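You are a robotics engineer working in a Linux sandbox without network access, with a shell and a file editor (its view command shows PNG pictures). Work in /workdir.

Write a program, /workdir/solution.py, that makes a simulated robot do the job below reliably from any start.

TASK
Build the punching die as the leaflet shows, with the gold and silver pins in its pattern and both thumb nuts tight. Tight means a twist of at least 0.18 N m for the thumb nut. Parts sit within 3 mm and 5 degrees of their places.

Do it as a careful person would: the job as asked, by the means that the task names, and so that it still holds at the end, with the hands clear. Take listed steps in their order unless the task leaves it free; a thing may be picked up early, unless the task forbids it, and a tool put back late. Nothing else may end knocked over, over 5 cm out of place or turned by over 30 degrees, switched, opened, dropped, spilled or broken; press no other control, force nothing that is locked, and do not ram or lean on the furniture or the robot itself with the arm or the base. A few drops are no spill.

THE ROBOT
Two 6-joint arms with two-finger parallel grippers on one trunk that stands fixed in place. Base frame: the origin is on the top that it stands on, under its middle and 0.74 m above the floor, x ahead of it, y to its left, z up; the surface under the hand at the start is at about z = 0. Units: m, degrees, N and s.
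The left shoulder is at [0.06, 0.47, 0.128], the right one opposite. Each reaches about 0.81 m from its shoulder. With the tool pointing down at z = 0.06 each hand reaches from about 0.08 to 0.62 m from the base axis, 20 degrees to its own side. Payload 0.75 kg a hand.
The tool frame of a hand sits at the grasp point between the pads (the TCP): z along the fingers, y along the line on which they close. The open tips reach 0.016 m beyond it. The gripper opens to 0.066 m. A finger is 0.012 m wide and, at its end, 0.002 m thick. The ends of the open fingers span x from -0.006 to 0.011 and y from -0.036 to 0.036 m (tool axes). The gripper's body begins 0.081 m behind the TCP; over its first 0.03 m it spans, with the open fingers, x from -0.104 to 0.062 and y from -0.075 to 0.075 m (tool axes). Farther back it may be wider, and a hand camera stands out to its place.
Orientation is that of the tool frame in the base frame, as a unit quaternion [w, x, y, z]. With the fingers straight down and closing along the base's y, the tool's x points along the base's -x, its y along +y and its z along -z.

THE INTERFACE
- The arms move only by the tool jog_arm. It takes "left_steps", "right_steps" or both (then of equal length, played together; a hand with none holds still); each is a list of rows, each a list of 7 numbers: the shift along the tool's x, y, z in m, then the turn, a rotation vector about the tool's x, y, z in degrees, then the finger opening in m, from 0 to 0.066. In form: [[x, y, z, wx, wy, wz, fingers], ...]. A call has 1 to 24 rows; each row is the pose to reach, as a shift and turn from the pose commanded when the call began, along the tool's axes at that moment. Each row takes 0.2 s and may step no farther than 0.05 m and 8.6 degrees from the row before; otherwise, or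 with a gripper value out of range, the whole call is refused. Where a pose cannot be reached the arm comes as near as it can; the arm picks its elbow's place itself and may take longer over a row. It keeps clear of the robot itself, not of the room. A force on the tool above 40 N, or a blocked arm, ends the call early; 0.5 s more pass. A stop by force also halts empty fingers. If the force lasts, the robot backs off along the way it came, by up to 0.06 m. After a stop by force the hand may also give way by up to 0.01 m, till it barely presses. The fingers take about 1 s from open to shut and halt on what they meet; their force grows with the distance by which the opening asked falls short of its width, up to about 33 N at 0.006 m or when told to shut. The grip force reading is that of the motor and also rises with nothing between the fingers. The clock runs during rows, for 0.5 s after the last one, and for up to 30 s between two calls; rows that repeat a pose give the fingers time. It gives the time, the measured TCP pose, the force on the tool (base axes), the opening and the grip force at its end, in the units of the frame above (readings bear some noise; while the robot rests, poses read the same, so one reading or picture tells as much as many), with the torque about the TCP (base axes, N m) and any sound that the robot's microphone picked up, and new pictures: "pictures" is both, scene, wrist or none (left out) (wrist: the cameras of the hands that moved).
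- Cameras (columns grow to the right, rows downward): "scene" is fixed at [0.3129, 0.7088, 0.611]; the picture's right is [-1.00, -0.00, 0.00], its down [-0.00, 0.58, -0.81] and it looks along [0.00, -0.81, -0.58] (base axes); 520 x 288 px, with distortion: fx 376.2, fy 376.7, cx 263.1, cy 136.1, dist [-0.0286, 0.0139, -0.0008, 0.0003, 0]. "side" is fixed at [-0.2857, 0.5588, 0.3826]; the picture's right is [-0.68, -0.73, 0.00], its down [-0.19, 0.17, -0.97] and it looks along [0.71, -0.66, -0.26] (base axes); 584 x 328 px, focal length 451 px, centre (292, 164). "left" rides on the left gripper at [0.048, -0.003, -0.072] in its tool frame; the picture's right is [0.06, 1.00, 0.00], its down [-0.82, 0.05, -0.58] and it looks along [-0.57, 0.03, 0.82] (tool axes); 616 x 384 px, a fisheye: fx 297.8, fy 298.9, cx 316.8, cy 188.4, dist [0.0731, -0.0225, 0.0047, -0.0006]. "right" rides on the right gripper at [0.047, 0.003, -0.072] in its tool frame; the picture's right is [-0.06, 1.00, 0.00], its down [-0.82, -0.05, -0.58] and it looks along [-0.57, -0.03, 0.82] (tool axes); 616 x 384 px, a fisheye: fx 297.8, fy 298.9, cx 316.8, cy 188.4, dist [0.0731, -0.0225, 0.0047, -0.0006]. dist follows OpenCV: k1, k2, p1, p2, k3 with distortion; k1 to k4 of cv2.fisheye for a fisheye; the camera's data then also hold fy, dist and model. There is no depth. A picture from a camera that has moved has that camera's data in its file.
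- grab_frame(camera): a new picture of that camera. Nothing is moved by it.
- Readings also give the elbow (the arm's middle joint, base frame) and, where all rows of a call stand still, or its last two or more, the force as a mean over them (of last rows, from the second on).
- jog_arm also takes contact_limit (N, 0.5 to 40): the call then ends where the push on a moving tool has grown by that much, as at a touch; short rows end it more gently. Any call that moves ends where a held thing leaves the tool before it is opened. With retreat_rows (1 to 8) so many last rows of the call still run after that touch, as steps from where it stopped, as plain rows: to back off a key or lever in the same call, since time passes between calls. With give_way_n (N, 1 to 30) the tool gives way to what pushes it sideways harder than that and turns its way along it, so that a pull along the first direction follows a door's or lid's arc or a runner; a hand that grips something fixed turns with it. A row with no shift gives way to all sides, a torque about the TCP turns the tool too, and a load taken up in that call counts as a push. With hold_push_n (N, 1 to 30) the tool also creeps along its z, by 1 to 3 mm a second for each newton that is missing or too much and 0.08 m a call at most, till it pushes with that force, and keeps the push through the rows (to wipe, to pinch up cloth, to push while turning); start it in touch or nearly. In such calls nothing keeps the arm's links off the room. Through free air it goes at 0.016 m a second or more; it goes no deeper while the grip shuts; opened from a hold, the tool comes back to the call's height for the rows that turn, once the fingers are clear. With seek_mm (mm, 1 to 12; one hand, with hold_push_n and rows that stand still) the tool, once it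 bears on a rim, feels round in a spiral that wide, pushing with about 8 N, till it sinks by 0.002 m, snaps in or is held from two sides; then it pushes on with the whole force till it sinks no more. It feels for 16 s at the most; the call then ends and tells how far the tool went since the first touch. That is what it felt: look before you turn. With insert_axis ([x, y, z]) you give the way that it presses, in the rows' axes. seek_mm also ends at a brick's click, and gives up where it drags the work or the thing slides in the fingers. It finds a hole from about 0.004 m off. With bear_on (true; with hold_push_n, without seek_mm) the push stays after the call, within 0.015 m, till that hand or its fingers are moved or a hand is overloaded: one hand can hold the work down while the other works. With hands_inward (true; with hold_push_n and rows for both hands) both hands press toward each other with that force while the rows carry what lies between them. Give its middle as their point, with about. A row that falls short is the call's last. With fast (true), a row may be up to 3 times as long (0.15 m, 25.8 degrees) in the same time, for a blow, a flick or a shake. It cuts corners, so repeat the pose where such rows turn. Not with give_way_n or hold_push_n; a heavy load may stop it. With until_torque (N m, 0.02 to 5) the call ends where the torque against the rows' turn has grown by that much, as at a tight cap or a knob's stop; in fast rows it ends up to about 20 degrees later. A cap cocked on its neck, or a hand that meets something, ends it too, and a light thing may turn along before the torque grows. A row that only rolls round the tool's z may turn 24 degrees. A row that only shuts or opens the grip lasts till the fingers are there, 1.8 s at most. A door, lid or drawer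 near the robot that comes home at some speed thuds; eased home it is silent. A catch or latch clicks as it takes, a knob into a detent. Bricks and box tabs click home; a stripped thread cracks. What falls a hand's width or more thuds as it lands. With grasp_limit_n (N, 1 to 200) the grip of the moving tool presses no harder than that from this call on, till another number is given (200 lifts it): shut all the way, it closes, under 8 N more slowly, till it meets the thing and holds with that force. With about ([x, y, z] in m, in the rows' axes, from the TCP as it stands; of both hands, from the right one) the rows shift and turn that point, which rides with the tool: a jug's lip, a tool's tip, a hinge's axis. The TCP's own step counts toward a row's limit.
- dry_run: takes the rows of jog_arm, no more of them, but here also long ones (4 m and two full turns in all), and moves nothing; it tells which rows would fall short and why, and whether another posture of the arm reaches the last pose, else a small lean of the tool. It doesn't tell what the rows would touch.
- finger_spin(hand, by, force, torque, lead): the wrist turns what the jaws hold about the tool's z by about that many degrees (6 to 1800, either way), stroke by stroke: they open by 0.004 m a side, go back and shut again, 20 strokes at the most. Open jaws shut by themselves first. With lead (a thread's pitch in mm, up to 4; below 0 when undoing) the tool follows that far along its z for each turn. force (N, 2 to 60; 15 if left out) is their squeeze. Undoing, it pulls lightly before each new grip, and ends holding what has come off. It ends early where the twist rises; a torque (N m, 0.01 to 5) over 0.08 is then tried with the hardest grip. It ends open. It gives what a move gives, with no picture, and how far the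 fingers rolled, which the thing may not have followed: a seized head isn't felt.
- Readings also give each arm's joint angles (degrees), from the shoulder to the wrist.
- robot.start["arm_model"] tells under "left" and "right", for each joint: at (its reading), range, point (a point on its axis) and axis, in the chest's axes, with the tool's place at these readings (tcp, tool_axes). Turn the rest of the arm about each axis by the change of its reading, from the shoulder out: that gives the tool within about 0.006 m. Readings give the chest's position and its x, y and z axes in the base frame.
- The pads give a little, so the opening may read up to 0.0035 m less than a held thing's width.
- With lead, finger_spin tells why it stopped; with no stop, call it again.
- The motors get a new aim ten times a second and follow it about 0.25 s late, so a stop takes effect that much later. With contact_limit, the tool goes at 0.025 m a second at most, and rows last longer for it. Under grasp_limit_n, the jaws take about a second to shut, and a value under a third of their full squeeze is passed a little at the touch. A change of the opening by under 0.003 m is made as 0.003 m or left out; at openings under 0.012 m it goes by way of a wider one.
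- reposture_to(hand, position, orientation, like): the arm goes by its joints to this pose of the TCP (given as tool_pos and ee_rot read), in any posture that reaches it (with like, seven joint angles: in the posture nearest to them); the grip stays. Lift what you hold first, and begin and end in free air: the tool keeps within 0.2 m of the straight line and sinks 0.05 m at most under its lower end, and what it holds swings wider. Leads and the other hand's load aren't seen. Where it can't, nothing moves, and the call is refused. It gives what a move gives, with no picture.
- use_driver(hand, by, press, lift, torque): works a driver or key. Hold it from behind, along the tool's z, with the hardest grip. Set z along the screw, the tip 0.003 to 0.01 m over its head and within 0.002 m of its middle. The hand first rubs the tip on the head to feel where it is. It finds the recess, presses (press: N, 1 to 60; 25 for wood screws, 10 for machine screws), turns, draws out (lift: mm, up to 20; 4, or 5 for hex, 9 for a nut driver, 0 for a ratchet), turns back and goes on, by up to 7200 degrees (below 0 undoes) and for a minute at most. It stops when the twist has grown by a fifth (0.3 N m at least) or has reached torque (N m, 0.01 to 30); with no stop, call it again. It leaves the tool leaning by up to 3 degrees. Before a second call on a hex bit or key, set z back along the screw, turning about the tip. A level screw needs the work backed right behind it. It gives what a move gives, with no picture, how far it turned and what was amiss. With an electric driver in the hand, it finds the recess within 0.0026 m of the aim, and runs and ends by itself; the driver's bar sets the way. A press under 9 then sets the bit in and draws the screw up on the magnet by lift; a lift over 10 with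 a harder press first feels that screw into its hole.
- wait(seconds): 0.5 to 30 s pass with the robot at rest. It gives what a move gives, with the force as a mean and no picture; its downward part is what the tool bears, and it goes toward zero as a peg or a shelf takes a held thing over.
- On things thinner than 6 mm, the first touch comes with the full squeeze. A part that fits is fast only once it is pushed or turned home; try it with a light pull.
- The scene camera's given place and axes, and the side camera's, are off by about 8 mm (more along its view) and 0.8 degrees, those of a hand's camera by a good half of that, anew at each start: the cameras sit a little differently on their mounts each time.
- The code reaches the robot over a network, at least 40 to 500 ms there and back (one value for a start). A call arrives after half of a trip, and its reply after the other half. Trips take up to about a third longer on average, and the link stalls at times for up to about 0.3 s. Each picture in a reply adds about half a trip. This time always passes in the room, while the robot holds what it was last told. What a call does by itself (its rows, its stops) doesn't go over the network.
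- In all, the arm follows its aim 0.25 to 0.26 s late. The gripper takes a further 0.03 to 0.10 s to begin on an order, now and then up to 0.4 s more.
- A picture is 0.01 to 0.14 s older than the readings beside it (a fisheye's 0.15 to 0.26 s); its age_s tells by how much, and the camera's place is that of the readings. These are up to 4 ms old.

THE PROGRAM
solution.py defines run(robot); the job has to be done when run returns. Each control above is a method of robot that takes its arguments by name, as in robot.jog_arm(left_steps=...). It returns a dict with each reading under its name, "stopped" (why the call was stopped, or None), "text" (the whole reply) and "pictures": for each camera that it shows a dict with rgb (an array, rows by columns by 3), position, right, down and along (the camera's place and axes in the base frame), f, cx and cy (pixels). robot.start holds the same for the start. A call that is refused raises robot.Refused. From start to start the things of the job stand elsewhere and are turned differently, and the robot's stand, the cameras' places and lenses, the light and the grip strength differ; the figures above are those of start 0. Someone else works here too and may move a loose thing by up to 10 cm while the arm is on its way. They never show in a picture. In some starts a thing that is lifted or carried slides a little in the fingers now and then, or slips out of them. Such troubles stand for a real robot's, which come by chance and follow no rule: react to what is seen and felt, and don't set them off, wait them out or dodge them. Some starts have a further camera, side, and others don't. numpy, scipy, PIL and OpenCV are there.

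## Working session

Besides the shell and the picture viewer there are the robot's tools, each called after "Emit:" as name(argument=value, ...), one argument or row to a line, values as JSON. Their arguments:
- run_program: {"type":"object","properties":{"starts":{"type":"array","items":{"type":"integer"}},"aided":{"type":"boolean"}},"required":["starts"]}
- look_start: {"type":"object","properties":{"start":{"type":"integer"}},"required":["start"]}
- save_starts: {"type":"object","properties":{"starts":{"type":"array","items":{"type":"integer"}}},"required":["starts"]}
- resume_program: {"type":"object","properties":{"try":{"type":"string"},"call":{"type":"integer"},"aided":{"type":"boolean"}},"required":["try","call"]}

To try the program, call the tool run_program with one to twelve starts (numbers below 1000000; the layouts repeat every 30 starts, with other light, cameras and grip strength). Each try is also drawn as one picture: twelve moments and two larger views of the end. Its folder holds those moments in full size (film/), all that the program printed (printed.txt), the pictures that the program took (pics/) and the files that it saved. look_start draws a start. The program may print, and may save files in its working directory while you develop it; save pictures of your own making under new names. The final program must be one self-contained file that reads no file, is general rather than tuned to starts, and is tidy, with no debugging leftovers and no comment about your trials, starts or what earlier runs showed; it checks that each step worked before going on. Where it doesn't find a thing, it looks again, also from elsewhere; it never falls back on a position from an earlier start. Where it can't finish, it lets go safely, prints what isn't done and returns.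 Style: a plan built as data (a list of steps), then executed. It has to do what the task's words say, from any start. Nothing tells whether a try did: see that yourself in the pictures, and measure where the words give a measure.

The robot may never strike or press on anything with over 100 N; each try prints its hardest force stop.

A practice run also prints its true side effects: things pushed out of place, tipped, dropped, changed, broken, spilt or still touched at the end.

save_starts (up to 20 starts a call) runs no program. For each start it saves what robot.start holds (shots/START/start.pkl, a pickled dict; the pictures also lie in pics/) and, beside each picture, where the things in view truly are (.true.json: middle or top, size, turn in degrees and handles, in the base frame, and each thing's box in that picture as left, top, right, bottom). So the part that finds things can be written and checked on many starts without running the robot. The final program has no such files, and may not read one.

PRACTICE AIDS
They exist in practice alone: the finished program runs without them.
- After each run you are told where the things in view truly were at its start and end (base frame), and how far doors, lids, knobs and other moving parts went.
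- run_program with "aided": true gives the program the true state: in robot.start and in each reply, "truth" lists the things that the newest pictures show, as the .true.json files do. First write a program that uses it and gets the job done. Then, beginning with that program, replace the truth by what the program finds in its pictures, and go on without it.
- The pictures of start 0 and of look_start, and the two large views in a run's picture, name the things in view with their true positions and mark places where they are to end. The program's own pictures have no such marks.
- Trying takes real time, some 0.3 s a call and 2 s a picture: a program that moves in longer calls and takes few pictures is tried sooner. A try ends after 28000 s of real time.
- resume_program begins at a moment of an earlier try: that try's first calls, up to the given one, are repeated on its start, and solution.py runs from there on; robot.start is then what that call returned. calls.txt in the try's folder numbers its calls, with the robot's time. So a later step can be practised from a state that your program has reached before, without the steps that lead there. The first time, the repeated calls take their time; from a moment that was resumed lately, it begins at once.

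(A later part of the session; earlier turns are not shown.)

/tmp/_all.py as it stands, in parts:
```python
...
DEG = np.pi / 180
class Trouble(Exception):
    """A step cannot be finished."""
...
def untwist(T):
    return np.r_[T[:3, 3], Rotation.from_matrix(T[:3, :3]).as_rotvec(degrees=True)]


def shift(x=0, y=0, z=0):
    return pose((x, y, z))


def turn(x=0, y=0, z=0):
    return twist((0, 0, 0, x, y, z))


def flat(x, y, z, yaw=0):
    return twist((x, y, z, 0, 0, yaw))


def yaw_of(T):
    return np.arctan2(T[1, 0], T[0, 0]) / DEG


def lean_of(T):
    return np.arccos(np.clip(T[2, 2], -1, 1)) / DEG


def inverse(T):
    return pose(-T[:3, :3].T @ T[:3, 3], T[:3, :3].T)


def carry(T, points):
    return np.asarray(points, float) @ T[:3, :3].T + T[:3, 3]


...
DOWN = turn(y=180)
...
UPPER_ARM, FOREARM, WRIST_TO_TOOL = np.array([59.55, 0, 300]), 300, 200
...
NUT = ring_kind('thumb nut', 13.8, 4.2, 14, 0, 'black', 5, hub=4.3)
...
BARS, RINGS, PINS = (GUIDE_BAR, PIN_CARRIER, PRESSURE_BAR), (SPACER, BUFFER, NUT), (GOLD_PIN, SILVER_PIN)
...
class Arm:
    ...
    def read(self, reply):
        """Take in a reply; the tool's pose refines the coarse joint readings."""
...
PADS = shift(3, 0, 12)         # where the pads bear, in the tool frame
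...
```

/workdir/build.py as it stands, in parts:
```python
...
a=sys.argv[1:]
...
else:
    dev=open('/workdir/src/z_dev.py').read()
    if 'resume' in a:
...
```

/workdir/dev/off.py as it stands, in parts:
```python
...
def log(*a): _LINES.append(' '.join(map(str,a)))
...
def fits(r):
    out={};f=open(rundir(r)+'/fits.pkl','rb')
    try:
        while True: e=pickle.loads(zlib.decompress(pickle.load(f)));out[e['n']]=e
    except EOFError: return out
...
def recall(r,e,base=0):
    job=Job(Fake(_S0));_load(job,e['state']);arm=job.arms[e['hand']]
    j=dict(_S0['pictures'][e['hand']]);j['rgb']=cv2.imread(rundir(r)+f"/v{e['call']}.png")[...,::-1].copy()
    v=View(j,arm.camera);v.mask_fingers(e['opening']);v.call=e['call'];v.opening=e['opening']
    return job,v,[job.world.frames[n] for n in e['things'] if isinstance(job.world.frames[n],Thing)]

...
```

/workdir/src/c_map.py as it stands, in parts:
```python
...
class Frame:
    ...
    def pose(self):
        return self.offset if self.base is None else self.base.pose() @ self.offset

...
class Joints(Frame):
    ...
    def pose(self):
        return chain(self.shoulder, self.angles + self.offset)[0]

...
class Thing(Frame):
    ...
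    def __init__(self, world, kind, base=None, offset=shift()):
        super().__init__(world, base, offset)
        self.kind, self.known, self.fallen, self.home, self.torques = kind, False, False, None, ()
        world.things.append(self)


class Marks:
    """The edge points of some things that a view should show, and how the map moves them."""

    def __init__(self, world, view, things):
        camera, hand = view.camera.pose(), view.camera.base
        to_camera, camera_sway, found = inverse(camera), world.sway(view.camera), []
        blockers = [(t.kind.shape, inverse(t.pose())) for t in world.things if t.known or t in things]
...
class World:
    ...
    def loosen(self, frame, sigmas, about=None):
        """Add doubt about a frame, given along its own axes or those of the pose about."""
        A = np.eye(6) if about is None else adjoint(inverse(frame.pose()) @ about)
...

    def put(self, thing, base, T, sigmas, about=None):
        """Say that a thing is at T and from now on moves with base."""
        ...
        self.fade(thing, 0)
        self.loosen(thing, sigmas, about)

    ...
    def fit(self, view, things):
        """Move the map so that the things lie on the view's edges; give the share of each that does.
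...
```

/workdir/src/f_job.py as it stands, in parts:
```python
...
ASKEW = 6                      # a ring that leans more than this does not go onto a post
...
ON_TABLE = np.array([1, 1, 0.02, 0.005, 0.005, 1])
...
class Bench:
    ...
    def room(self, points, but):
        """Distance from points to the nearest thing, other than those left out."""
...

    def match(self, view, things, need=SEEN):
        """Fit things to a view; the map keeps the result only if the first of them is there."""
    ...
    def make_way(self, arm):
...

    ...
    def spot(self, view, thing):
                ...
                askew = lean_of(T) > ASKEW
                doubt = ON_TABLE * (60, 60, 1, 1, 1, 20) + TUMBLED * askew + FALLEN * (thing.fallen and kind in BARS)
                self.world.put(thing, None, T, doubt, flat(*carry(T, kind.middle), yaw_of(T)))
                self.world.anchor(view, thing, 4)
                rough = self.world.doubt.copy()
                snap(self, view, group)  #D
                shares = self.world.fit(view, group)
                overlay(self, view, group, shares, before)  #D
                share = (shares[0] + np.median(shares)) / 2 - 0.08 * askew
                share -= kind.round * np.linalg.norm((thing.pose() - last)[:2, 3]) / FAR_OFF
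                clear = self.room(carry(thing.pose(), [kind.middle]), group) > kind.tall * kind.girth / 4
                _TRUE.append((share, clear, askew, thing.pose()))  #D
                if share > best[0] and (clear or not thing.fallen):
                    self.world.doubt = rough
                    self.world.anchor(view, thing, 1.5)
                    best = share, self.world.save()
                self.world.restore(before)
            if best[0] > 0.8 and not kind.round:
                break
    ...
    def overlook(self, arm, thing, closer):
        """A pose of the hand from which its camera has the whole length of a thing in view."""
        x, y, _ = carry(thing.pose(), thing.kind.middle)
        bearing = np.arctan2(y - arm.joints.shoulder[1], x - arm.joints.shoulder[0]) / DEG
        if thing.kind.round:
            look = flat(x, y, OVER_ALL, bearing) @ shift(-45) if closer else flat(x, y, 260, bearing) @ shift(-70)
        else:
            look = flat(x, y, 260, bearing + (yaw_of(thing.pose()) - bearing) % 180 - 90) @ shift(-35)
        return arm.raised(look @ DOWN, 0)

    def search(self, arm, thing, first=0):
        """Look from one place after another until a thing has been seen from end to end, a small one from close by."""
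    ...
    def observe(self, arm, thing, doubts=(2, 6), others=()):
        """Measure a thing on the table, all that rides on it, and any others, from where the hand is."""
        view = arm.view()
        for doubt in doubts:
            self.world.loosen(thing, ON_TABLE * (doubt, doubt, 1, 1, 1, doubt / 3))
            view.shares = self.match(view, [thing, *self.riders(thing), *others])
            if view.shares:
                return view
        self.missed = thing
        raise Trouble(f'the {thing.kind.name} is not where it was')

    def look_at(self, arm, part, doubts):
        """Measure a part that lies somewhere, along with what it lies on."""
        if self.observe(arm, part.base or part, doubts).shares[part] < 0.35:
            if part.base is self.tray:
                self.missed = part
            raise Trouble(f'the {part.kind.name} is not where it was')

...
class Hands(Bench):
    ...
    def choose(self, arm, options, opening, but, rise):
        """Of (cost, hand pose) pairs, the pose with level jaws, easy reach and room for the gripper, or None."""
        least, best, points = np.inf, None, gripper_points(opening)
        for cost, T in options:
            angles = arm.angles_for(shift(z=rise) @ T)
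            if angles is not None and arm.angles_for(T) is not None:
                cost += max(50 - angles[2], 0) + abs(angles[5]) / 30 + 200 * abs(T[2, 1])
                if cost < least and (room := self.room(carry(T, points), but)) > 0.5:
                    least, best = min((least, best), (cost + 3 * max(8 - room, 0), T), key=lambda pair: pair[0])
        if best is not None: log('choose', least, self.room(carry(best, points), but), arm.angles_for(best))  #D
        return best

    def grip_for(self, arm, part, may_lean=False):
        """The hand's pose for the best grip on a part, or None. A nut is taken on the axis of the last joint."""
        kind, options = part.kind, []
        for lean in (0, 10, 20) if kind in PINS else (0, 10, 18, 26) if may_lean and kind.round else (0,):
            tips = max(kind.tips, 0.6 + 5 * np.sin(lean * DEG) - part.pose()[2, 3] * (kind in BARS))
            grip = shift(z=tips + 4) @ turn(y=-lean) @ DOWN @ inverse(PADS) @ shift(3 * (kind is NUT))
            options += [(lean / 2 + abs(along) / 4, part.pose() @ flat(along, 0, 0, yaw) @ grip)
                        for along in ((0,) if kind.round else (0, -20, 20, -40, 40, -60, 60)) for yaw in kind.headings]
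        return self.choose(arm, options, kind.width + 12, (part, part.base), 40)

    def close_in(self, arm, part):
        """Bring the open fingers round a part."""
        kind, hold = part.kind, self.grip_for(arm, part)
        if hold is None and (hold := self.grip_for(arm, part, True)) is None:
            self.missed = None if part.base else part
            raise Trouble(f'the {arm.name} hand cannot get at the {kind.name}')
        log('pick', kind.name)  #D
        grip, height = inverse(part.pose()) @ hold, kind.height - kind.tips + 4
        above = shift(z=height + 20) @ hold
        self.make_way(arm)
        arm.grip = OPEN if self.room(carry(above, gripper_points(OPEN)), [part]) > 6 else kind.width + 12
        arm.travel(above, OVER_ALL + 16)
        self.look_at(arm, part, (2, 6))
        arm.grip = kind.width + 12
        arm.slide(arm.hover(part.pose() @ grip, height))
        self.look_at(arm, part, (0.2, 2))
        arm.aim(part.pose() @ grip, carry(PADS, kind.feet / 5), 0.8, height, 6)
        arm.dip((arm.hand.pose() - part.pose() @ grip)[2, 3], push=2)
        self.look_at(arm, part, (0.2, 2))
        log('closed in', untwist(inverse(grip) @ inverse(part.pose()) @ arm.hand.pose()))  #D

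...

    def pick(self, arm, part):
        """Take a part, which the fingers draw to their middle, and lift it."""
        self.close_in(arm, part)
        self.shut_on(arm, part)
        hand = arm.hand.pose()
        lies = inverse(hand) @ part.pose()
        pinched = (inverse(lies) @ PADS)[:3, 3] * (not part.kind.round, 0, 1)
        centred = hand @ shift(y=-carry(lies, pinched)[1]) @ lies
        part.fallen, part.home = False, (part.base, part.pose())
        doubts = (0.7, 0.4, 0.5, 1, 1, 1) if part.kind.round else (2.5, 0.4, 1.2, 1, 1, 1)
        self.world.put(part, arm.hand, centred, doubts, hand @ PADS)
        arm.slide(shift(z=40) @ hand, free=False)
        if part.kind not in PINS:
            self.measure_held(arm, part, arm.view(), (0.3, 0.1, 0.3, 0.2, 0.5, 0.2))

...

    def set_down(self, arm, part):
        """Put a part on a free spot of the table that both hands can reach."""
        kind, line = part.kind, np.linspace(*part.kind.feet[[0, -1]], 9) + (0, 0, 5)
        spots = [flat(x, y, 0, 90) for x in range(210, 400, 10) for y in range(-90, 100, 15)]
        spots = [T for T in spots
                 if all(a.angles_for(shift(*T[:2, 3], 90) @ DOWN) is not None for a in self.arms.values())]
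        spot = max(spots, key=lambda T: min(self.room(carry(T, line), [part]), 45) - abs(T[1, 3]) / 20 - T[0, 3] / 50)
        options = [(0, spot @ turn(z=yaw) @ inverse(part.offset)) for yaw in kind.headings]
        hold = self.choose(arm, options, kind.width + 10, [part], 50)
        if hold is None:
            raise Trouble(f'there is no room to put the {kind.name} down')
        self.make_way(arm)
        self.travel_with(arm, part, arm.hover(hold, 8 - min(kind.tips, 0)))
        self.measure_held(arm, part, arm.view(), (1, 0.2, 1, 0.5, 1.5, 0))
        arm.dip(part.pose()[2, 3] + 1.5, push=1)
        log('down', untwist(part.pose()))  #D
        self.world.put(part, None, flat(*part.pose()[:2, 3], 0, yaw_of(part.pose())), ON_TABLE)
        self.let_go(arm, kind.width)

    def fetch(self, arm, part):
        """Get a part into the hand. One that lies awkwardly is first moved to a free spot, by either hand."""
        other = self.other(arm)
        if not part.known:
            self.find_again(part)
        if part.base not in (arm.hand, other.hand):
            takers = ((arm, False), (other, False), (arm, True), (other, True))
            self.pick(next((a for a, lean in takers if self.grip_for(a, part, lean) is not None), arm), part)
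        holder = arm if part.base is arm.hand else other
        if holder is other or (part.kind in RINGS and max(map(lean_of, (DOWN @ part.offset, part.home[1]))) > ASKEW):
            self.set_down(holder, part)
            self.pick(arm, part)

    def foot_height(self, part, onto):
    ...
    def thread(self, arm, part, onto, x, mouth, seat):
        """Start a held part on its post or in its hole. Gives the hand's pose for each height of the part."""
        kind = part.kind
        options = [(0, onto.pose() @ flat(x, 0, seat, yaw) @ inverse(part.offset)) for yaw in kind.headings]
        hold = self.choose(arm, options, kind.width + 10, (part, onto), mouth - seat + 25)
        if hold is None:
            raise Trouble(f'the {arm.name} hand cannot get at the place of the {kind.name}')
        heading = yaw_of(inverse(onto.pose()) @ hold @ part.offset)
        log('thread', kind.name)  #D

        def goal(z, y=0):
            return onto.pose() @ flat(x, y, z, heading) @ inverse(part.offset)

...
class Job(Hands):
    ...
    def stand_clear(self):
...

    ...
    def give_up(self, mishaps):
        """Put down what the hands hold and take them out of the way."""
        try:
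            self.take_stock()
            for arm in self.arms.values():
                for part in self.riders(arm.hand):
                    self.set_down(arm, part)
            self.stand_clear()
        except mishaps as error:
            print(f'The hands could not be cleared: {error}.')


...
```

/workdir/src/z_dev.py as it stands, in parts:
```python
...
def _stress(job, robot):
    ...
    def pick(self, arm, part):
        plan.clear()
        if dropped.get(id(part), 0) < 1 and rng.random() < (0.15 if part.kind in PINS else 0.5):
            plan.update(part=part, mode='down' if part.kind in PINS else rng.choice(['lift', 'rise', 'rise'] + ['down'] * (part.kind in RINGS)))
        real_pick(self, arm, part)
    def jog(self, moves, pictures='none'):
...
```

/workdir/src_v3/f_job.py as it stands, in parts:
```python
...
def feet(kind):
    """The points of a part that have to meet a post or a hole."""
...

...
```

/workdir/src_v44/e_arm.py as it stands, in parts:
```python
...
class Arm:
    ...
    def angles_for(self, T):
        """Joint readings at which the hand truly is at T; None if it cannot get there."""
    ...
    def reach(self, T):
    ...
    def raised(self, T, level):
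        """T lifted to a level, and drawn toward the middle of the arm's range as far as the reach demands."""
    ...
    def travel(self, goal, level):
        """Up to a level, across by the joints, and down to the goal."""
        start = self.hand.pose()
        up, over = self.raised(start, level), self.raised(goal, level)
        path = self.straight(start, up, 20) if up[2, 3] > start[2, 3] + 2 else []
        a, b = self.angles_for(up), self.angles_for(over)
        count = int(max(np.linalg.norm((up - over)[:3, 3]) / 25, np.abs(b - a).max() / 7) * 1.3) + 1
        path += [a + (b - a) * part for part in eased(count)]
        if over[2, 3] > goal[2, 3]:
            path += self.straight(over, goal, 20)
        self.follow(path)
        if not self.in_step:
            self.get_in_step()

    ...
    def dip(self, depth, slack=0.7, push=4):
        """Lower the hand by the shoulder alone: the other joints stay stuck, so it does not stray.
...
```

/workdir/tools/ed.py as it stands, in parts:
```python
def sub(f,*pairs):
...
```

View /workdir/runs/040_start213/film/11_865s.png

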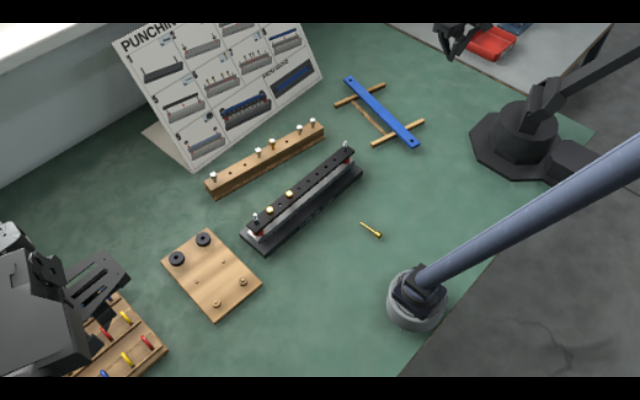

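```bash
cd /workdir && grep -A6 "pick gold" runs/036_start146/log.txt | head -30; cat dev/dry.py; cat exp/mast.py | head -30; cat exp/lean.py
```

```text
[344] pick gold pin
[348]  fit#122 rack:0.98 silver:0.76 gold p:0.83 gold p:0.74 silver:0.59 gold p:0.77 gold p:0.84 silver:0.76 silver:0.83 prior 1.2 n 756
[350]  fit#123 rack:0.99 silver:0.73 gold p:0.89 gold p:0.92 silver:0.83 gold p:0.82 gold p:0.92 silver:0.77 silver:0.38 prior 0.7 n 619
[350]   aim [ 0.19 -2.06  0.   -0.39 -0.14  0.05] 6.63
[350]      step [ 0.   -0.5   0.   -0.37 -0.44  0.22]
[351]   aim [ 1.17 -0.85  0.   -0.05 -0.33  0.43] 6.48
[351]      step [ 0.   -0.52  0.    0.   -0.4   0.46]
--
[382] pick gold pin
[384]  fit#130 rack:0.99 silver:0.74 gold p:0.84 silver:0.86 gold p:0.88 gold p:0.87 silver:0.85 silver:0.88 prior 1.4 n 794
[386]  fit#131 rack:0.99 silver:0.79 gold p:0.93 silver:0.81 gold p:0.85 gold p:0.94 silver:0.88 silver:0.91 prior 0.8 n 796
[386]   aim [-0.42 -0.73  0.    0.01  0.02 -0.12] 7.51
[386]      step [ 0.   -0.44  0.   -0.26  0.    0.34]
[387]   aim [0.12 1.18 0.   0.38 0.03 0.38] 8.17
[387]      step [ 0.   -0.39  0.    0.28  0.24 -0.09]
--
[417] pick gold pin
[422]  fit#138 rack:0.90 silver:0.88 silver:0.78 gold p:0.77 gold p:0.80 silver:0.80 prior 0.9 n 573
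[424]  fit#139 rack:0.76 silver:0.72 silver:0.74 gold p:0.75 gold p:0.75 silver:0.83 prior 0.9 n 434
[424]   aim [-0.21 -0.31  0.    0.1   0.01  0.21] 12.1
[425]   dip 12.16 told 10.16 left 1.59
[426]   dip 12.16 told 11.76 left 0.98
[427]   dip 12.16 told 12.76 left 0.69
--
[455] pick gold pin
[457]  fit#146 rack:0.82 silver:0.86 silver:0.70 gold p:0.70 prior 0.5 n 410
[459]  fit#147 rack:0.86 silver:0.72 silver:0.63 gold p:0.78 prior 1.1 n 296
[459]   aim [-0.66 -0.06  0.    0.24  0.06  0.18] 12.6
[460]   dip 12.61 told 10.61 left -1.17
[461]  fit#148 rack:0.95 silver:0.79 silver:0.75 gold p:0.79 prior 1.4 n 307
"""kinematic dry run without vision: code paths, reach, clearance"""
exec(open('/workdir/dev/off.py').read())
LAY=pickle.load(open('/workdir/dev/layouts.pkl','rb'))
class Refused(Exception): pass
class Kin:
    Refused=Refused
    def __init__(s,n):
        s.start=start(n);s.count=0;j=Job(Fake(s.start));s.q={h:a.joints.angles.copy() for h,a in j.arms.items()};s.sh={h:a.joints.shoulder for h,a in j.arms.items()}
        s.cmd={h:chain(s.sh[h],s.q[h])[0] for h in s.q};a=j.arms['left'];s.leads=np.array([-a.sag-a.drag,-a.sag+a.drag]);s.w={h:66 for h in s.q};s.t=0;s.pics=0;s.path=[]
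    def go(s,h,T):
        a=joint_angles(s.sh[h],T);s.cmd[h]=T
        if a is None: return False
        s.q[h]=np.clip(s.q[h],a-s.leads[1],a-s.leads[0]);s.path.append((h,s.q[h],s.w[h],s.count));return True
    def reply(s,text=''):
        s.count+=1;s.t+=.8;r=dict(stopped=None,text=text,time_s=s.t,pictures=s.start['pictures'])
        for h,side in(('left',1),('right',-1)):
            T=chain(s.sh[h],s.q[h])[0];r[h+'_tool_pos']=T[:3,3]/1000;r[h+'_ee_rot']=np.roll(Rotation.from_matrix(T[:3,:3]).as_quat(),1)
            r[h+'_joint angles']=np.insert(s.q[h]*(-side,1,1,-side,1,-side),2,0);r[h+'_grip_width']=s.w[h]/1000;r[h+'_ft_force']=[0,0,0];r[h+'_moment']=[0,0,0]
        if hasattr(s,'job'):
            for h,a in s.job.arms.items():
                n=[t for t in s.job.riders(s.job.die) if t.kind is NUT and t.offset[0,3]*a.side>0]
                if n and s.w[h]<30: r[h+'_moment']=[0,0,float(np.interp(n[0].offset[2,3],(82,82.3,82.6),(.4,.19,.04)))+(.12*(n[0].offset[2,3]<82.3))]
        s.last=r
        return r
    def reposture_to(s,hand,position,orientation,**k):
        s.go(hand,pose(np.array(position)*1000,Rotation.from_quat(np.roll(orientation,-1)).as_matrix()));return s.reply()
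    def finger_spin(s,hand,by,**k):
        s.w[hand]=35;r=s.reply(f'fingers rolled: {by}');n=[t for t in s.job.riders(s.job.die) if t.kind is NUT and t.offset[0,3]*s.job.arms[hand].side>0][0];r['stopped']='the twist rose' if n.offset[2,3]-by/360*1.25<83 else None;return r
    def wait(s,**k): return s.reply()
    def jog_arm(s,left_steps=None,right_steps=None,pictures='none',**k):
        s.pics+=pictures!='none'
        for h,rows in(('left',left_steps),('right',right_steps)):
            if rows is None: continue
            assert 1<=len(rows)<=24;o=s.cmd[h];prev=np.eye(4)
            for r in rows:
                M=twist(np.r_[np.array(r[:3])*1000,r[3:6]]);d=untwist(inverse(prev)@M);prev=M;s.t+=.2
                assert np.linalg.norm(d[:3])<=50 and (np.linalg.norm(d[3:])<=8.6 or (np.abs(d[:5]).max()<1e-6 and abs(d[5])<=24)) and 0<=r[6]<=.066,(d,r)
                if not s.go(h,o@M): return s.reply('out of reach')
                if r[6]>0: s.w[h]=r[6]*1000
                else:
                    a=s.job.arms[h];p=carry(chain(s.sh[h],s.q[h])[0],[(3,0,12)])
                    t=min([t for t in s.job.world.things if t.kind.tips],key=lambda t:t.kind.shape.distance(carry(inverse(t.pose()),p)));s.w[h]=t.kind.width-1
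        return s.reply()
def dry(n,verbose=False):
    r=Kin(n);job=r.job=Job(r);rng=np.random.default_rng(n);L=dict(LAY[n]);L['die']=flat(298+rng.normal()*8,-24+rng.normal()*8,0,90+rng.normal()*3);_LINES.clear()
    job.world.fit=lambda v,th:np.full(len(th),.9)
    def spot(view,thing):
        job.world.put(thing,None,L[thing.kind.name],ON_TABLE)
        for m in [thing,*job.riders(thing)]: m.known=True
        return True
    job.spot=spot
    def sort_pins():
        for i in(0,3,6,7): job.riders(job.rack)[i].kind=SILVER_PIN
        for p in job.riders(job.rack): p.offset[2,3]=6
    job.sort_pins=sort_pins
    try:
        for k,step in enumerate(PLAN): job.part=None;getattr(job,step[0])(*step[1:])
        res='ok'
    except Trouble as e: res=f'FAIL {k} {step[:3]} {e}'
    return res,r,job
if __name__=='__main__':
    for n in map(int,sys.argv[1:]) if sys.argv[1:] else range(30):
        res,r,job=dry(n)
        cs=[(round(float(l.split()[2]),1),round(float(l.split()[1]),1),m[:20]) for l,m in zip(_LINES,_LINES[1:]) if l.startswith('choose') and m.startswith(('pick','thread'))]
        print(n,res,r.count,r.pics,round(r.t),sorted(cs)[:2],max(cs,key=lambda c:c[1]))

def experiment(job, robot):
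    right = job.arms['right']
    job.make_way(None)
    for arm in (right, job.arms['left']):
      def ok(T):
        m = untwist(inverse(chain(arm.joints.shoulder, arm.told)[0]) @ T)
        t = robot.r.dry_run(**{arm.name + '_steps': [[*(m[:3] / 1000).tolist(), *m[3:].tolist(), 0.05]]})['text']
        return 'no clear posture' not in t
      for z, lean, yaw in ((20, 0, 0), (20, 0, 90), (130, 0, 0), (260, 0, 0), (20, 15, 180), (20, 28, 180), (130, 28, 180), (20, 28, 90))[:8 if arm is right else 1]:
        out = []
        for bearing in (-20, 0, 20, 40, 60, 80):
            lo, hi = 60, 260
            for _ in range(6):
                r = (lo + hi) / 2
                T = turn(z=bearing * arm.side) @ shift(r, 0, z) @ turn(y=lean) @ turn(z=-yaw * arm.side) @ DOWN
                lo, hi = (lo, r) if ok(T) else (r, hi)
            out.append(round(hi))
        log('EXP', arm.name, 'z', z, 'lean', lean, 'yaw', yaw, out, 'wrist', np.round(np.array(out) + 200 * np.sin(lean * DEG)))

def experiment(job, robot):
    for arm in job.arms.values():
        arm.read(robot.start); arm.told = arm.joints.angles.copy(); arm.grip = arm.opening; arm.get_in_step(); arm.last_look = None
    part, = [t for t in job.riders(job.tray) if t.kind is SPACER]
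    part.home = (None, part.pose()); job.lose(part)
    print(job.carry_out(PLAN[11], (Trouble, robot.Refused)), robot.count)
```

```bash
cd /workdir && grep -h "EXP .*lean" runs/*/log.txt | head -12; cat > dev/firstlook.py <<'E'
exec(open('/workdir/dev/off.py').read())
import re,collections
out=collections.defaultdict(list)
for d in sorted(glob.glob('/workdir/runs/036_start*'))[:12]:
    r='36/'+d.split('start')[1];F=fits(r);L=open(d+'/log.txt').read().split('\n')
    for i,l in enumerate(L):
        m=re.match(r'\[\d+\] pick (.*)',l)
        if not m or 'bar' in m[1] or 'carrier' in m[1]: continue
        n=next(int(re.search(r'fit#(\d+)',x)[1]) for x in L[i:] if 'fit#' in x)
        job,v,th=recall(r,F[n]);sh=job.world.fit(v,th);a=job.arms[F[n]['hand']]
        c=[(np.linalg.norm(t.pose()[:2,3]-carry(a.hand.pose(),PADS[:3,3])[:2]),s,t) for t,s in zip(th,sh) if t.kind.name==m[1]]
        _,s,t=min(c,key=lambda x:x[0]);out[m[1]+(' on die' if t.base is job.die else '')].append(s)
for k,v in out.items(): print(k,len(v),np.sort(v)[:8].round(2),np.median(v).round(2))
E
time python3 dev/firstlook.py
```

```text
[97] EXP z 20 bearing 0 yaw 0 lean 0 ['B0.141', 'B0.124', 'B0.104', 'B0.079', 'B0.038', 'ok']
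[97] EXP z 20 bearing 0 yaw 0 lean 20 ['B0.088', 'B0.009', 'ok', 'ok', 'ok', 'ok']
[97] EXP z 20 bearing 0 yaw 90 lean 0 ['B0.136', 'B0.118', 'B0.097', 'B0.072', 'B0.034', 'ok']
[97] EXP z 20 bearing 0 yaw 90 lean 20 ['B0.068', 'ok', 'ok', 'ok', 'ok', 'ok']
[97] EXP z 20 bearing 0 yaw 180 lean 0 ['B0.133', 'B0.112', 'B0.09', 'B0.063', 'B0.025', 'ok']
[97] EXP z 20 bearing 0 yaw 180 lean 20 ['B0.043', 'ok', 'ok', 'ok', 'ok', 'ok']
[97] EXP z 20 bearing 0 yaw 45 lean 0 ['B0.139', 'B0.12', 'B0.1', 'B0.076', 'B0.037', 'ok']
[97] EXP z 20 bearing 0 yaw 45 lean 20 ['B0.078', 'B0.007', 'ok', 'ok', 'ok', 'ok']
[97] EXP z 20 bearing -45 yaw 0 lean 0 ['B0.167', 'B0.157', 'B0.146', 'B0.133', 'B0.112', 'B0.077']
[97] EXP z 20 bearing -45 yaw 0 lean 20 ['B0.101', 'B0.062', 'B0.015', 'ok', 'ok', 'ok']
[97] EXP z 20 bearing -45 yaw 90 lean 0 ['B0.163', 'B0.151', 'B0.139', 'B0.125', 'B0.103', 'B0.065']
[97] EXP z 20 bearing -45 yaw 90 lean 20 ['B0.117', 'B0.086', 'B0.025', 'ok', 'ok', 'ok']
spacer 37 [0.42 0.64 0.66 0.69 0.69 0.7  0.7  0.7 ] 0.76
buffer 38 [0.02 0.72 0.77 0.77 0.77 0.78 0.78 0.78] 0.84
gold pin 48 [0.59 0.66 0.67 0.67 0.7  0.7  0.72 0.73] 0.79
silver pin 48 [0.64 0.68 0.68 0.68 0.68 0.69 0.69 0.69] 0.77
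thumb nut 39 [0.08 0.83 0.86 0.86 0.87 0.87 0.87 0.88] 0.93
thumb nut on die 49 [0.73 0.77 0.78 0.79 0.8  0.82 0.83 0.85] 0.9
real	0m56.504s
user	1m47.554s
sys	0m0.748s
```

```bash
cd /workdir && grep -h "EXP \(left\|right\) z" runs/*/log.txt | head -12; cat dev/layouts.py | head -20; python3 - <<'E'
import pickle,numpy as np
L=pickle.load(open('/workdir/dev/layouts.pkl','rb'))
for k in L[0]:
    v=np.array([[*L[n][k][:3,3],np.degrees(np.arctan2(L[n][k][1,0],L[n][k][0,0]))] for n in range(30)]);print(k,v.min(0).round(),v.max(0).round())
E
```

```text
[85] EXP right z 20 lean 0 yaw 0 [198, 169, 166, 185, 241, 260] wrist [198. 169. 166. 185. 241. 260.]
[85] EXP right z 20 lean 0 yaw 90 [198, 169, 166, 185, 241, 260] wrist [198. 169. 166. 185. 241. 260.]
[85] EXP right z 130 lean 0 yaw 0 [198, 169, 166, 185, 241, 260] wrist [198. 169. 166. 185. 241. 260.]
[85] EXP right z 260 lean 0 yaw 0 [260, 169, 166, 185, 241, 260] wrist [260. 169. 166. 185. 241. 260.]
[85] EXP right z 20 lean 15 yaw 180 [148, 116, 116, 135, 188, 260] wrist [200. 168. 168. 187. 240. 312.]
[85] EXP right z 20 lean 28 yaw 180 [107, 76, 72, 94, 148, 260] wrist [201. 170. 166. 188. 242. 354.]
[85] EXP right z 130 lean 28 yaw 180 [260, 76, 72, 94, 148, 260] wrist [354. 170. 166. 188. 242. 354.]
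[85] EXP right z 20 lean 28 yaw 90 [104, 91, 91, 91, 148, 260] wrist [198. 185. 185. 185. 242. 354.]
[85] EXP left z 20 lean 0 yaw 0 [198, 169, 166, 185, 241, 260] wrist [198. 169. 166. 185. 241. 260.]
exec(open('/workdir/dev/off.py').read())
out={}
for n in range(30):
    s=start(n);job=Job(Fake(s));T=truth(n);L={}
    best=None
    for h in ('right','left'):
        a=job.arms[h];a.get_in_step=lambda:0;job.wake(h)
        if job.spot(a.view(),job.die): best=job.die.pose();break
    L['die']=best
    g=lambda nm:[t for t in T if t['name']==nm]
    for k in BARS: t=g(k.name)[0];L[k.name]=flat(t['centre'][0]*1000,t['centre'][1]*1000,12,t['yaw'])
    P=np.array(sorted([t['centre'] for t in T if 'punch' in t['name']],key=lambda c:-c[1]))*1000;d=P[0]-P[-1]
    L['rack']=flat(*P.mean(0)[:2],0,np.arctan2(d[1],d[0])/DEG)
    b=np.mean([t['centre'] for t in g('urethane buffer')],0)*1000;d=b-np.mean([t['centre'] for t in g('brass spacer')],0)*1000
    L['tray']=flat(*b[:2],0,np.arctan2(d[1],d[0])/DEG);out[n]=L
    print(n,None if best is None else untwist(best)[[0,1,5]].round(0),end='; ')
pickle.dump(out,open('/workdir/dev/layouts.pkl','wb'))Traceback (most recent call last):
  File "<stdin>", line 4, in <module>
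TypeError: 'NoneType' object is not subscriptable
```

```bash
cd /workdir && python3 - <<'E'
import sys;sys.path.insert(0,'tools')
from ed import sub
sub('c_map.py','''        world.things.append(self)

''','''        world.things.append(self)

    def middle(self):
        return carry(self.pose(), self.kind.middle)

    def lies(self):
        return lean_of(self.pose()) > 45

''')
sub('e_arm.py','''        """Up to a level, across by the joints, and down to the goal."""
        start = self.hand.pose()
        up, over = self.raised(start, level), self.raised(goal, level)
''','''        """Up to a level, across by the joints, and down to the goal; a hand that leans may come upright on the way."""
        start = self.hand.pose()
        up, over = (self.raised(T, level + WRIST_TO_TOOL * (1 + T[2, 2])) for T in (start, goal))
''')
sub('f_job.py',
"share = (shares[0] + np.median(shares)) / 2 - 0.08 * askew","share = (shares[0] + np.median(shares)) / 2 - 0.06 * askew",
"clear = self.room(carry(thing.pose(), [kind.middle]), group) > kind.tall * kind.girth / 4","clear = self.room([thing.middle()], group) > kind.tall * kind.girth / 4",
"x, y, _ = carry(thing.pose(), thing.kind.middle)","x, y, _ = thing.middle()",
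"self.world.loosen(thing, ON_TABLE * (doubt, doubt, 1, 1, 1, doubt / 3))","self.world.loosen(thing, ON_TABLE * (doubt, doubt, 1, 1, 1, doubt / 3), shift(*thing.middle()))",
'''    def look_at(self, arm, part, doubts):
        """Measure a part that lies somewhere, along with what it lies on."""
        if self.observe(arm, part.base or part, doubts).shares[part] < 0.35:
            if part.base is self.tray:
''','''    def look_at(self, arm, part, doubts, need=0.35):
        """Measure a part that lies somewhere, along with what it lies on."""
        if self.observe(arm, part.base or part, doubts).shares[part] < need:
            if part.base is not self.die:
''',
'''        """Of (cost, hand pose) pairs, the pose with level jaws, easy reach and room for the gripper, or None."""
''','''        """Of (cost, hand pose) pairs, the one with level jaws, easy reach and room for the gripper; or (inf, None)."""
''',
'''                cost += max(50 - angles[2], 0) + abs(angles[5]) / 30 + 200 * abs(T[2, 1])
                if cost < least and (room := self.room(carry(T, points), but)) > 0.5:
                    least, best = min((least, best), (cost + 3 * max(8 - room, 0), T), key=lambda pair: pair[0])
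        if best is not None: log('choose', least, self.room(carry(best, points), but), arm.angles_for(best))  #D
        return best
''','''                cost += max(50 - angles[2], 0) + max(40 - angles[4], 0) + abs(angles[5]) / 30 + 200 * abs(T[2, 1])
                body = carry(T, points)
                if cost < least and body[:, 2].min() > -1.5 and (room := self.room(body, but)) > 0.5:
                    least, best = min((least, best), (cost + 3 * max(8 - room, 0), T), key=lambda pair: pair[0])
        if best is not None: log('choose', least, self.room(carry(best, points), but), arm.angles_for(best))  #D
        return least, best
''',
'''    def grip_for(self, arm, part, may_lean=False):
        """The hand's pose for the best grip on a part, or None. A nut is taken on the axis of the last joint."""
        kind, options = part.kind, []
        for lean in (0, 10, 20) if kind in PINS else (0, 10, 18, 26) if may_lean and kind.round else (0,):
            tips = max(kind.tips, 0.6 + 5 * np.sin(lean * DEG) - part.pose()[2, 3] * (kind in BARS))
            grip = shift(z=tips + 4) @ turn(y=-lean) @ DOWN @ inverse(PADS) @ shift(3 * (kind is NUT))
            options += [(lean / 2 + abs(along) / 4, part.pose() @ flat(along, 0, 0, yaw) @ grip)
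                        for along in ((0,) if kind.round else (0, -20, 20, -40, 40, -60, 60)) for yaw in kind.headings]
        return self.choose(arm, options, kind.width + 12, (part, part.base), 40)

    def close_in(self, arm, part):
        """Bring the open fingers round a part."""
        kind, hold = part.kind, self.grip_for(arm, part)
        if hold is None and (hold := self.grip_for(arm, part, True)) is None:
''','''    def grip_for(self, arm, part, T, makeshift=False):
        """Cost and hand pose of the best grip on a part at T; a makeshift grip only serves to move it elsewhere.

        A part that lies is gripped at a slant, so that the hand can bring it upright.
        A nut is taken on the axis of the last joint.
        """
        kind, options, leans = part.kind, [], (0, 10, 20) if part.kind in PINS else (0,)
        if lean_of(T) > 45:
            leans = (-115, -90, -65, 65, 90, 115) if makeshift else (-45,)
        elif makeshift and kind.round:
            leans = (0, 10, 18, 26)
        for lean in leans:
            tips = max(kind.tips, 0.6 + 5 * np.sin(lean * DEG) - T[2, 3] * (kind in BARS))
            grip = shift(z=tips + 4) @ turn(y=-lean) @ DOWN @ inverse(PADS) @ shift(3 * (kind is NUT))
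            for along in (0,) if kind.round else (0, -20, 20, -40, 40, -60, 60):
                holds = [T @ flat(along, 0, 0, yaw) @ grip for yaw in kind.headings]
                options += [(lean_of(hold @ DOWN) / 2 + abs(along) / 4, hold) for hold in holds]
        return self.choose(arm, options, kind.width + 12, (part, part.base), 40)

    def close_in(self, arm, part, makeshift=False):
        """Bring the open fingers round a part."""
        kind, (_, hold) = part.kind, self.grip_for(arm, part, part.pose(), makeshift)
        if hold is None:
''',
"        self.look_at(arm, part, (2, 6))\n","        self.look_at(arm, part, (2, 6), 0.55 if part.fallen else 0.35)\n",
'''    def pick(self, arm, part):
        """Take a part, which the fingers draw to their middle, and lift it."""
        self.close_in(arm, part)
''','''    def pick(self, arm, part, makeshift=False):
        """Take a part, which the fingers draw to their middle, and lift it."""
        self.close_in(arm, part, makeshift)
''',
"        self.world.put(part, arm.hand, centred, doubts, hand @ PADS)\n","        self.world.put(part, arm.hand, centred, np.multiply(doubts, 1 + part.lies()), hand @ PADS)\n",
'''    def set_down(self, arm, part):
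        """Put a part on a free spot of the table that both hands can reach."""
        kind, line = part.kind, np.linspace(*part.kind.feet[[0, -1]], 9) + (0, 0, 5)
        spots = [flat(x, y, 0, 90) for x in range(210, 400, 10) for y in range(-90, 100, 15)]
        spots = [T for T in spots
                 if all(a.angles_for(shift(*T[:2, 3], 90) @ DOWN) is not None for a in self.arms.values())]
        spot = max(spots, key=lambda T: min(self.room(carry(T, line), [part]), 45) - abs(T[1, 3]) / 20 - T[0, 3] / 50)
        options = [(0, spot @ turn(z=yaw) @ inverse(part.offset)) for yaw in kind.headings]
        hold = self.choose(arm, options, kind.width + 10, [part], 50)
        if hold is None:
            raise Trouble(f'there is no room to put the {kind.name} down')
        self.make_way(arm)
''','''    def set_down(self, arm, part, taker):
        """Put a part on a free spot of the table, so that the taker can get a good grip on it."""
        kind, line = part.kind, np.linspace(*part.kind.feet[[0, -1]], 9) + (0, 0, 5)
        spots = [flat(x, y, 0, 90) for x in range(190, 400, 10) for y in range(-150, 160, 15)]
        spots = [T for T in spots if all(a.angles_for(shift(*T[:2, 3], 90) @ DOWN) is not None for a in (arm, taker))]
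        spot = max(spots, key=lambda T: min(self.room(carry(T, line), [part]), 45 + 45 * part.lies())
                   - abs(T[1, 3]) / 20 - T[0, 3] / 50)
        ways = [kind.on_side, kind.on_side @ turn(z=180)] if part.lies() else [shift()]
        rests = [spot @ turn(z=yaw) @ way for yaw in kind.headings for way in ways]
        options = [(self.grip_for(taker, part, T)[0] if part.lies() else 0, T @ inverse(part.offset)) for T in rests]
        _, hold = self.choose(arm, options, kind.width + 10, [part], 50)
        if hold is None:
            raise Trouble(f'there is no room to put the {kind.name} down')
        rest = hold @ part.offset
        self.make_way(arm)
''',
'''        arm.dip(part.pose()[2, 3] + 1.5, push=1)
        log('down', untwist(part.pose()))  #D
        self.world.put(part, None, flat(*part.pose()[:2, 3], 0, yaw_of(part.pose())), ON_TABLE)
''','''        arm.dip(part.middle()[2] - carry(rest, kind.middle)[2] + 1.5, push=1)
        log('down', untwist(part.pose()), untwist(rest))  #D
        rest = shift(*(part.middle() - carry(rest, kind.middle))[:2]) @ rest
        self.world.put(part, None, rest, ON_TABLE * (1 + 2 * part.lies()), shift(*part.middle()))
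''',
'''            takers = ((arm, False), (other, False), (arm, True), (other, True))
            self.pick(next((a for a, lean in takers if self.grip_for(a, part, lean) is not None), arm), part)
        holder = arm if part.base is arm.hand else other
        if holder is other or (part.kind in RINGS and max(map(lean_of, (DOWN @ part.offset, part.home[1]))) > ASKEW):
            self.set_down(holder, part)
            self.pick(arm, part)
''','''            ways = [(taker, makeshift) for makeshift in (part.lies(), True) for taker in (arm, other)]
            taker, makeshift = next((way for way in ways if self.grip_for(way[0], part, part.pose(), way[1])[0] < np.inf), ways[0])
            self.pick(taker, part, makeshift)
        holder = arm if part.base is arm.hand else other
        if holder is other or lean_of(DOWN @ part.offset) > (55 if part.kind.tall else ASKEW) and part.kind.round:
            self.set_down(holder, part, arm)
            self.pick(arm, part)
''',
"        hold = self.choose(arm, options, kind.width + 10, (part, onto), mouth - seat + 25)","        _, hold = self.choose(arm, options, kind.width + 10, (part, onto), mouth - seat + 25)",
"self.set_down(arm, part)\n            self.stand_clear()","self.set_down(arm, part, arm)\n            self.stand_clear()",
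)
sub('z_dev.py',"def pick(self, arm, part):","def pick(self, arm, part, *more):","real_pick(self, arm, part)","real_pick(self, arm, part, *more)")
E
grep -n "choose" runs/036_start14[67]/log.txt | awk '{print $2,$3,$4,$5,$6,$7,$8,$9,$10,$11,$12}' | sort -u | head -60
```

```text
choose 0.0 27.32 [59.96 20.4 90.77 -0.23 59.41 -0.06]  
choose 0.01 10.99 [55.01 11.24 98.33 -1.34 68.57 0.31]  
choose 0.02 11.34 [55.27 10.89 98.65 -1.62 68.31 -0.58]  
choose 0.02 22.22 [-36.92 26.31 90.84 2.09 60.47 -0.63]  
choose 0.02 53.46 [ 55.31 17.62 104.75 -1.59 55.8 -0.49] 
choose 0.02 8.32 [-62.85 30.14 74.53 2.12 72.85 -0.58]  
choose 0.03 13.76 [-61.46 26.39 81.43 2.21 70.47 0.86]  
choose 0.03 8.45 [ 55.2 15.01 102.78 -1.6 59.99 -0.85] 
choose 0.04 12.71 [42.27 30.66 77.54 -1.53 69.54 -1.15]  
choose 0.05 56.72 [47.76 34.71 70.74 -0.44 74.67 -1.32]  
choose 0.06 8.87 [58.35 22.61 86.74 -0.28 70.71 -1.76]  
choose 0.07 12.89 [58.05 18.2 93.55 -2.14 66.65 2.19]  
choose 0.07 22.7 [-50.86 -3.86 134.91 2.17 48.95 -2.2 ] 
choose 0.07 56.41 [-47.06 35.49 69.76 2.4 72.38 -2.21]  
choose 0.08 10.62 [-58.58 18.99 87.18 2.36 73.28 2.47]  
choose 0.08 15.85 [73.05 35.04 77.08 -1.56 65.7 2.38]  
choose 0.08 23.01 [-63.72 22.45 89.91 3.49 47.74 -2.84]  
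choose 0.08 72.39 [45.65 35.47 69.19 -2.03 73.19 2.39]  
choose 0.08 8.11 [-58.51 23.05 90.68 2.11 66.53 2.5 ] 
choose 0.08 8.69 [73.15 35.09 78.89 -1.47 63.68 2.39]  
choose 0.09 11.49 [-58.46 19.15 86.82 2.07 74. 2.7 ] 
choose 0.09 11.58 [-59.34 18.43 88.01 2.13 71.16 2.75]  
choose 0.09 15.42 [72.45 35.09 77.28 -0.17 67.74 -2.7 ] 
choose 0.09 20.46 [46.43 27.84 82.6 -0.28 69.67 -2.74]  
choose 0.09 28.41 [-64.59 27.71 79.11 3.07 60.84 -2.79]  
choose 0.1 11.68 [-60.26 19.96 91.68 1.35 58. 3.13]  
choose 0.1 15.24 [72.46 35.19 77.09 -0.21 67.82 -2.84]  
choose 0.1 25.17 [-73.22 35.5 77.13 2.21 68.16 3.09]  
choose 0.1 25.18 [-60.61 2.2 127.23 2.27 50.8 2.97]  
choose 0.1 60.13 [-59.09 23.66 95.36 1.57 57.13 3.11]  
choose 0.1 61.25 [-58.28 25.63 92.14 1.69 62.99 3.09]  
choose 0.1 8.47 [-73.05 35.15 78.23 2.15 67.39 3. ] 
choose 0.1 8.84 [72.4 35.08 79.02 0.01 66.01 -3.01]  
choose 0.1 9.99 [-59.26 19.04 87.31 1.99 72.1 3.12]  
choose 0.11 20.82 [-73.09 35.39 78.64 1.7 65.84 3.26]  
choose 0.11 22.14 [-32.92 17.85 104.8 2.16 55.04 3.27]  
choose 0.11 26.4 [-73. 34.91 77.55 1.69 67.78 3.34]  
choose 0.13 14.99 [56.28 18.79 92.42 0.05 68.91 -3.89]  
choose 0.13 18.04 [-73.24 35.38 77.8 2.05 65.03 3.87]  
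choose 0.13 20.36 [-44.89 4.76 125.02 2.09 50.2 3.79]  
choose 0.13 8.22 [59.6 21.99 87.88 -1.71 68.17 3.85]  
choose 0.14 24.88 [-59.25 -12.36 144. 2.03 48.3 4.32]  
choose 0.15 12.93 [-73.13 36.2 77.89 1.8 64.49 4.43]  
choose 0.16 12.31 [-49.64 42.2 56.99 1.87 78.27 -4.87]  
choose 0.16 12.47 [48.12 41.09 58.31 -1.67 78.4 4.78]  
choose 0.16 21.28 [-41.16 13.44 111.69 1.85 52.51 -4.68]  
choose 0.16 25.15 [-26.03 23.34 96.71 1.89 57.69 -4.89]  
choose 0.17 8.49 [-53.77 9.84 117.81 2.17 52.75 -5.09]  
choose 0.18 20.35 [48.75 42.64 55.68 -0.23 81.92 -0.75]  
choose 0.19 21.84 [-70.53 20.58 102.51 1.98 56.91 5.77]  
choose 0.19 24.99 [-69.5 -4.52 135.63 2.08 49.21 -5.82]  
choose 0.19 27.82 [61.32 19.54 91.84 -1.74 56.7 5.66]  
choose 0.19 72.27 [-30.57 31.43 82.96 1.98 63.09 5.8 ] 
choose 0.21 36.92 [ 54.14 18.24 103.93 -0.65 58.03 -6.24] 
choose 0.22 11.3 [53.87 11.78 97.54 -0.12 70.89 -6.47]  
choose 0.23 10.64 [53.58 12.07 97.06 0.38 71.47 -7.08]  
choose 0.24 10.02 [62.9 30.2 74.46 -2.02 73.26 -7.1 ] 
choose 0.25 21.24 [-43.91 22.23 97.72 1.92 57.98 -7.42]  
choose 0.41 7.94 [ 53.68 15.99 101.56 0.22 62.57 -6.88] 
choose 0.43 14.73 [ 25.27 3.82 127.76 -1.7 46.4 13. ]
```

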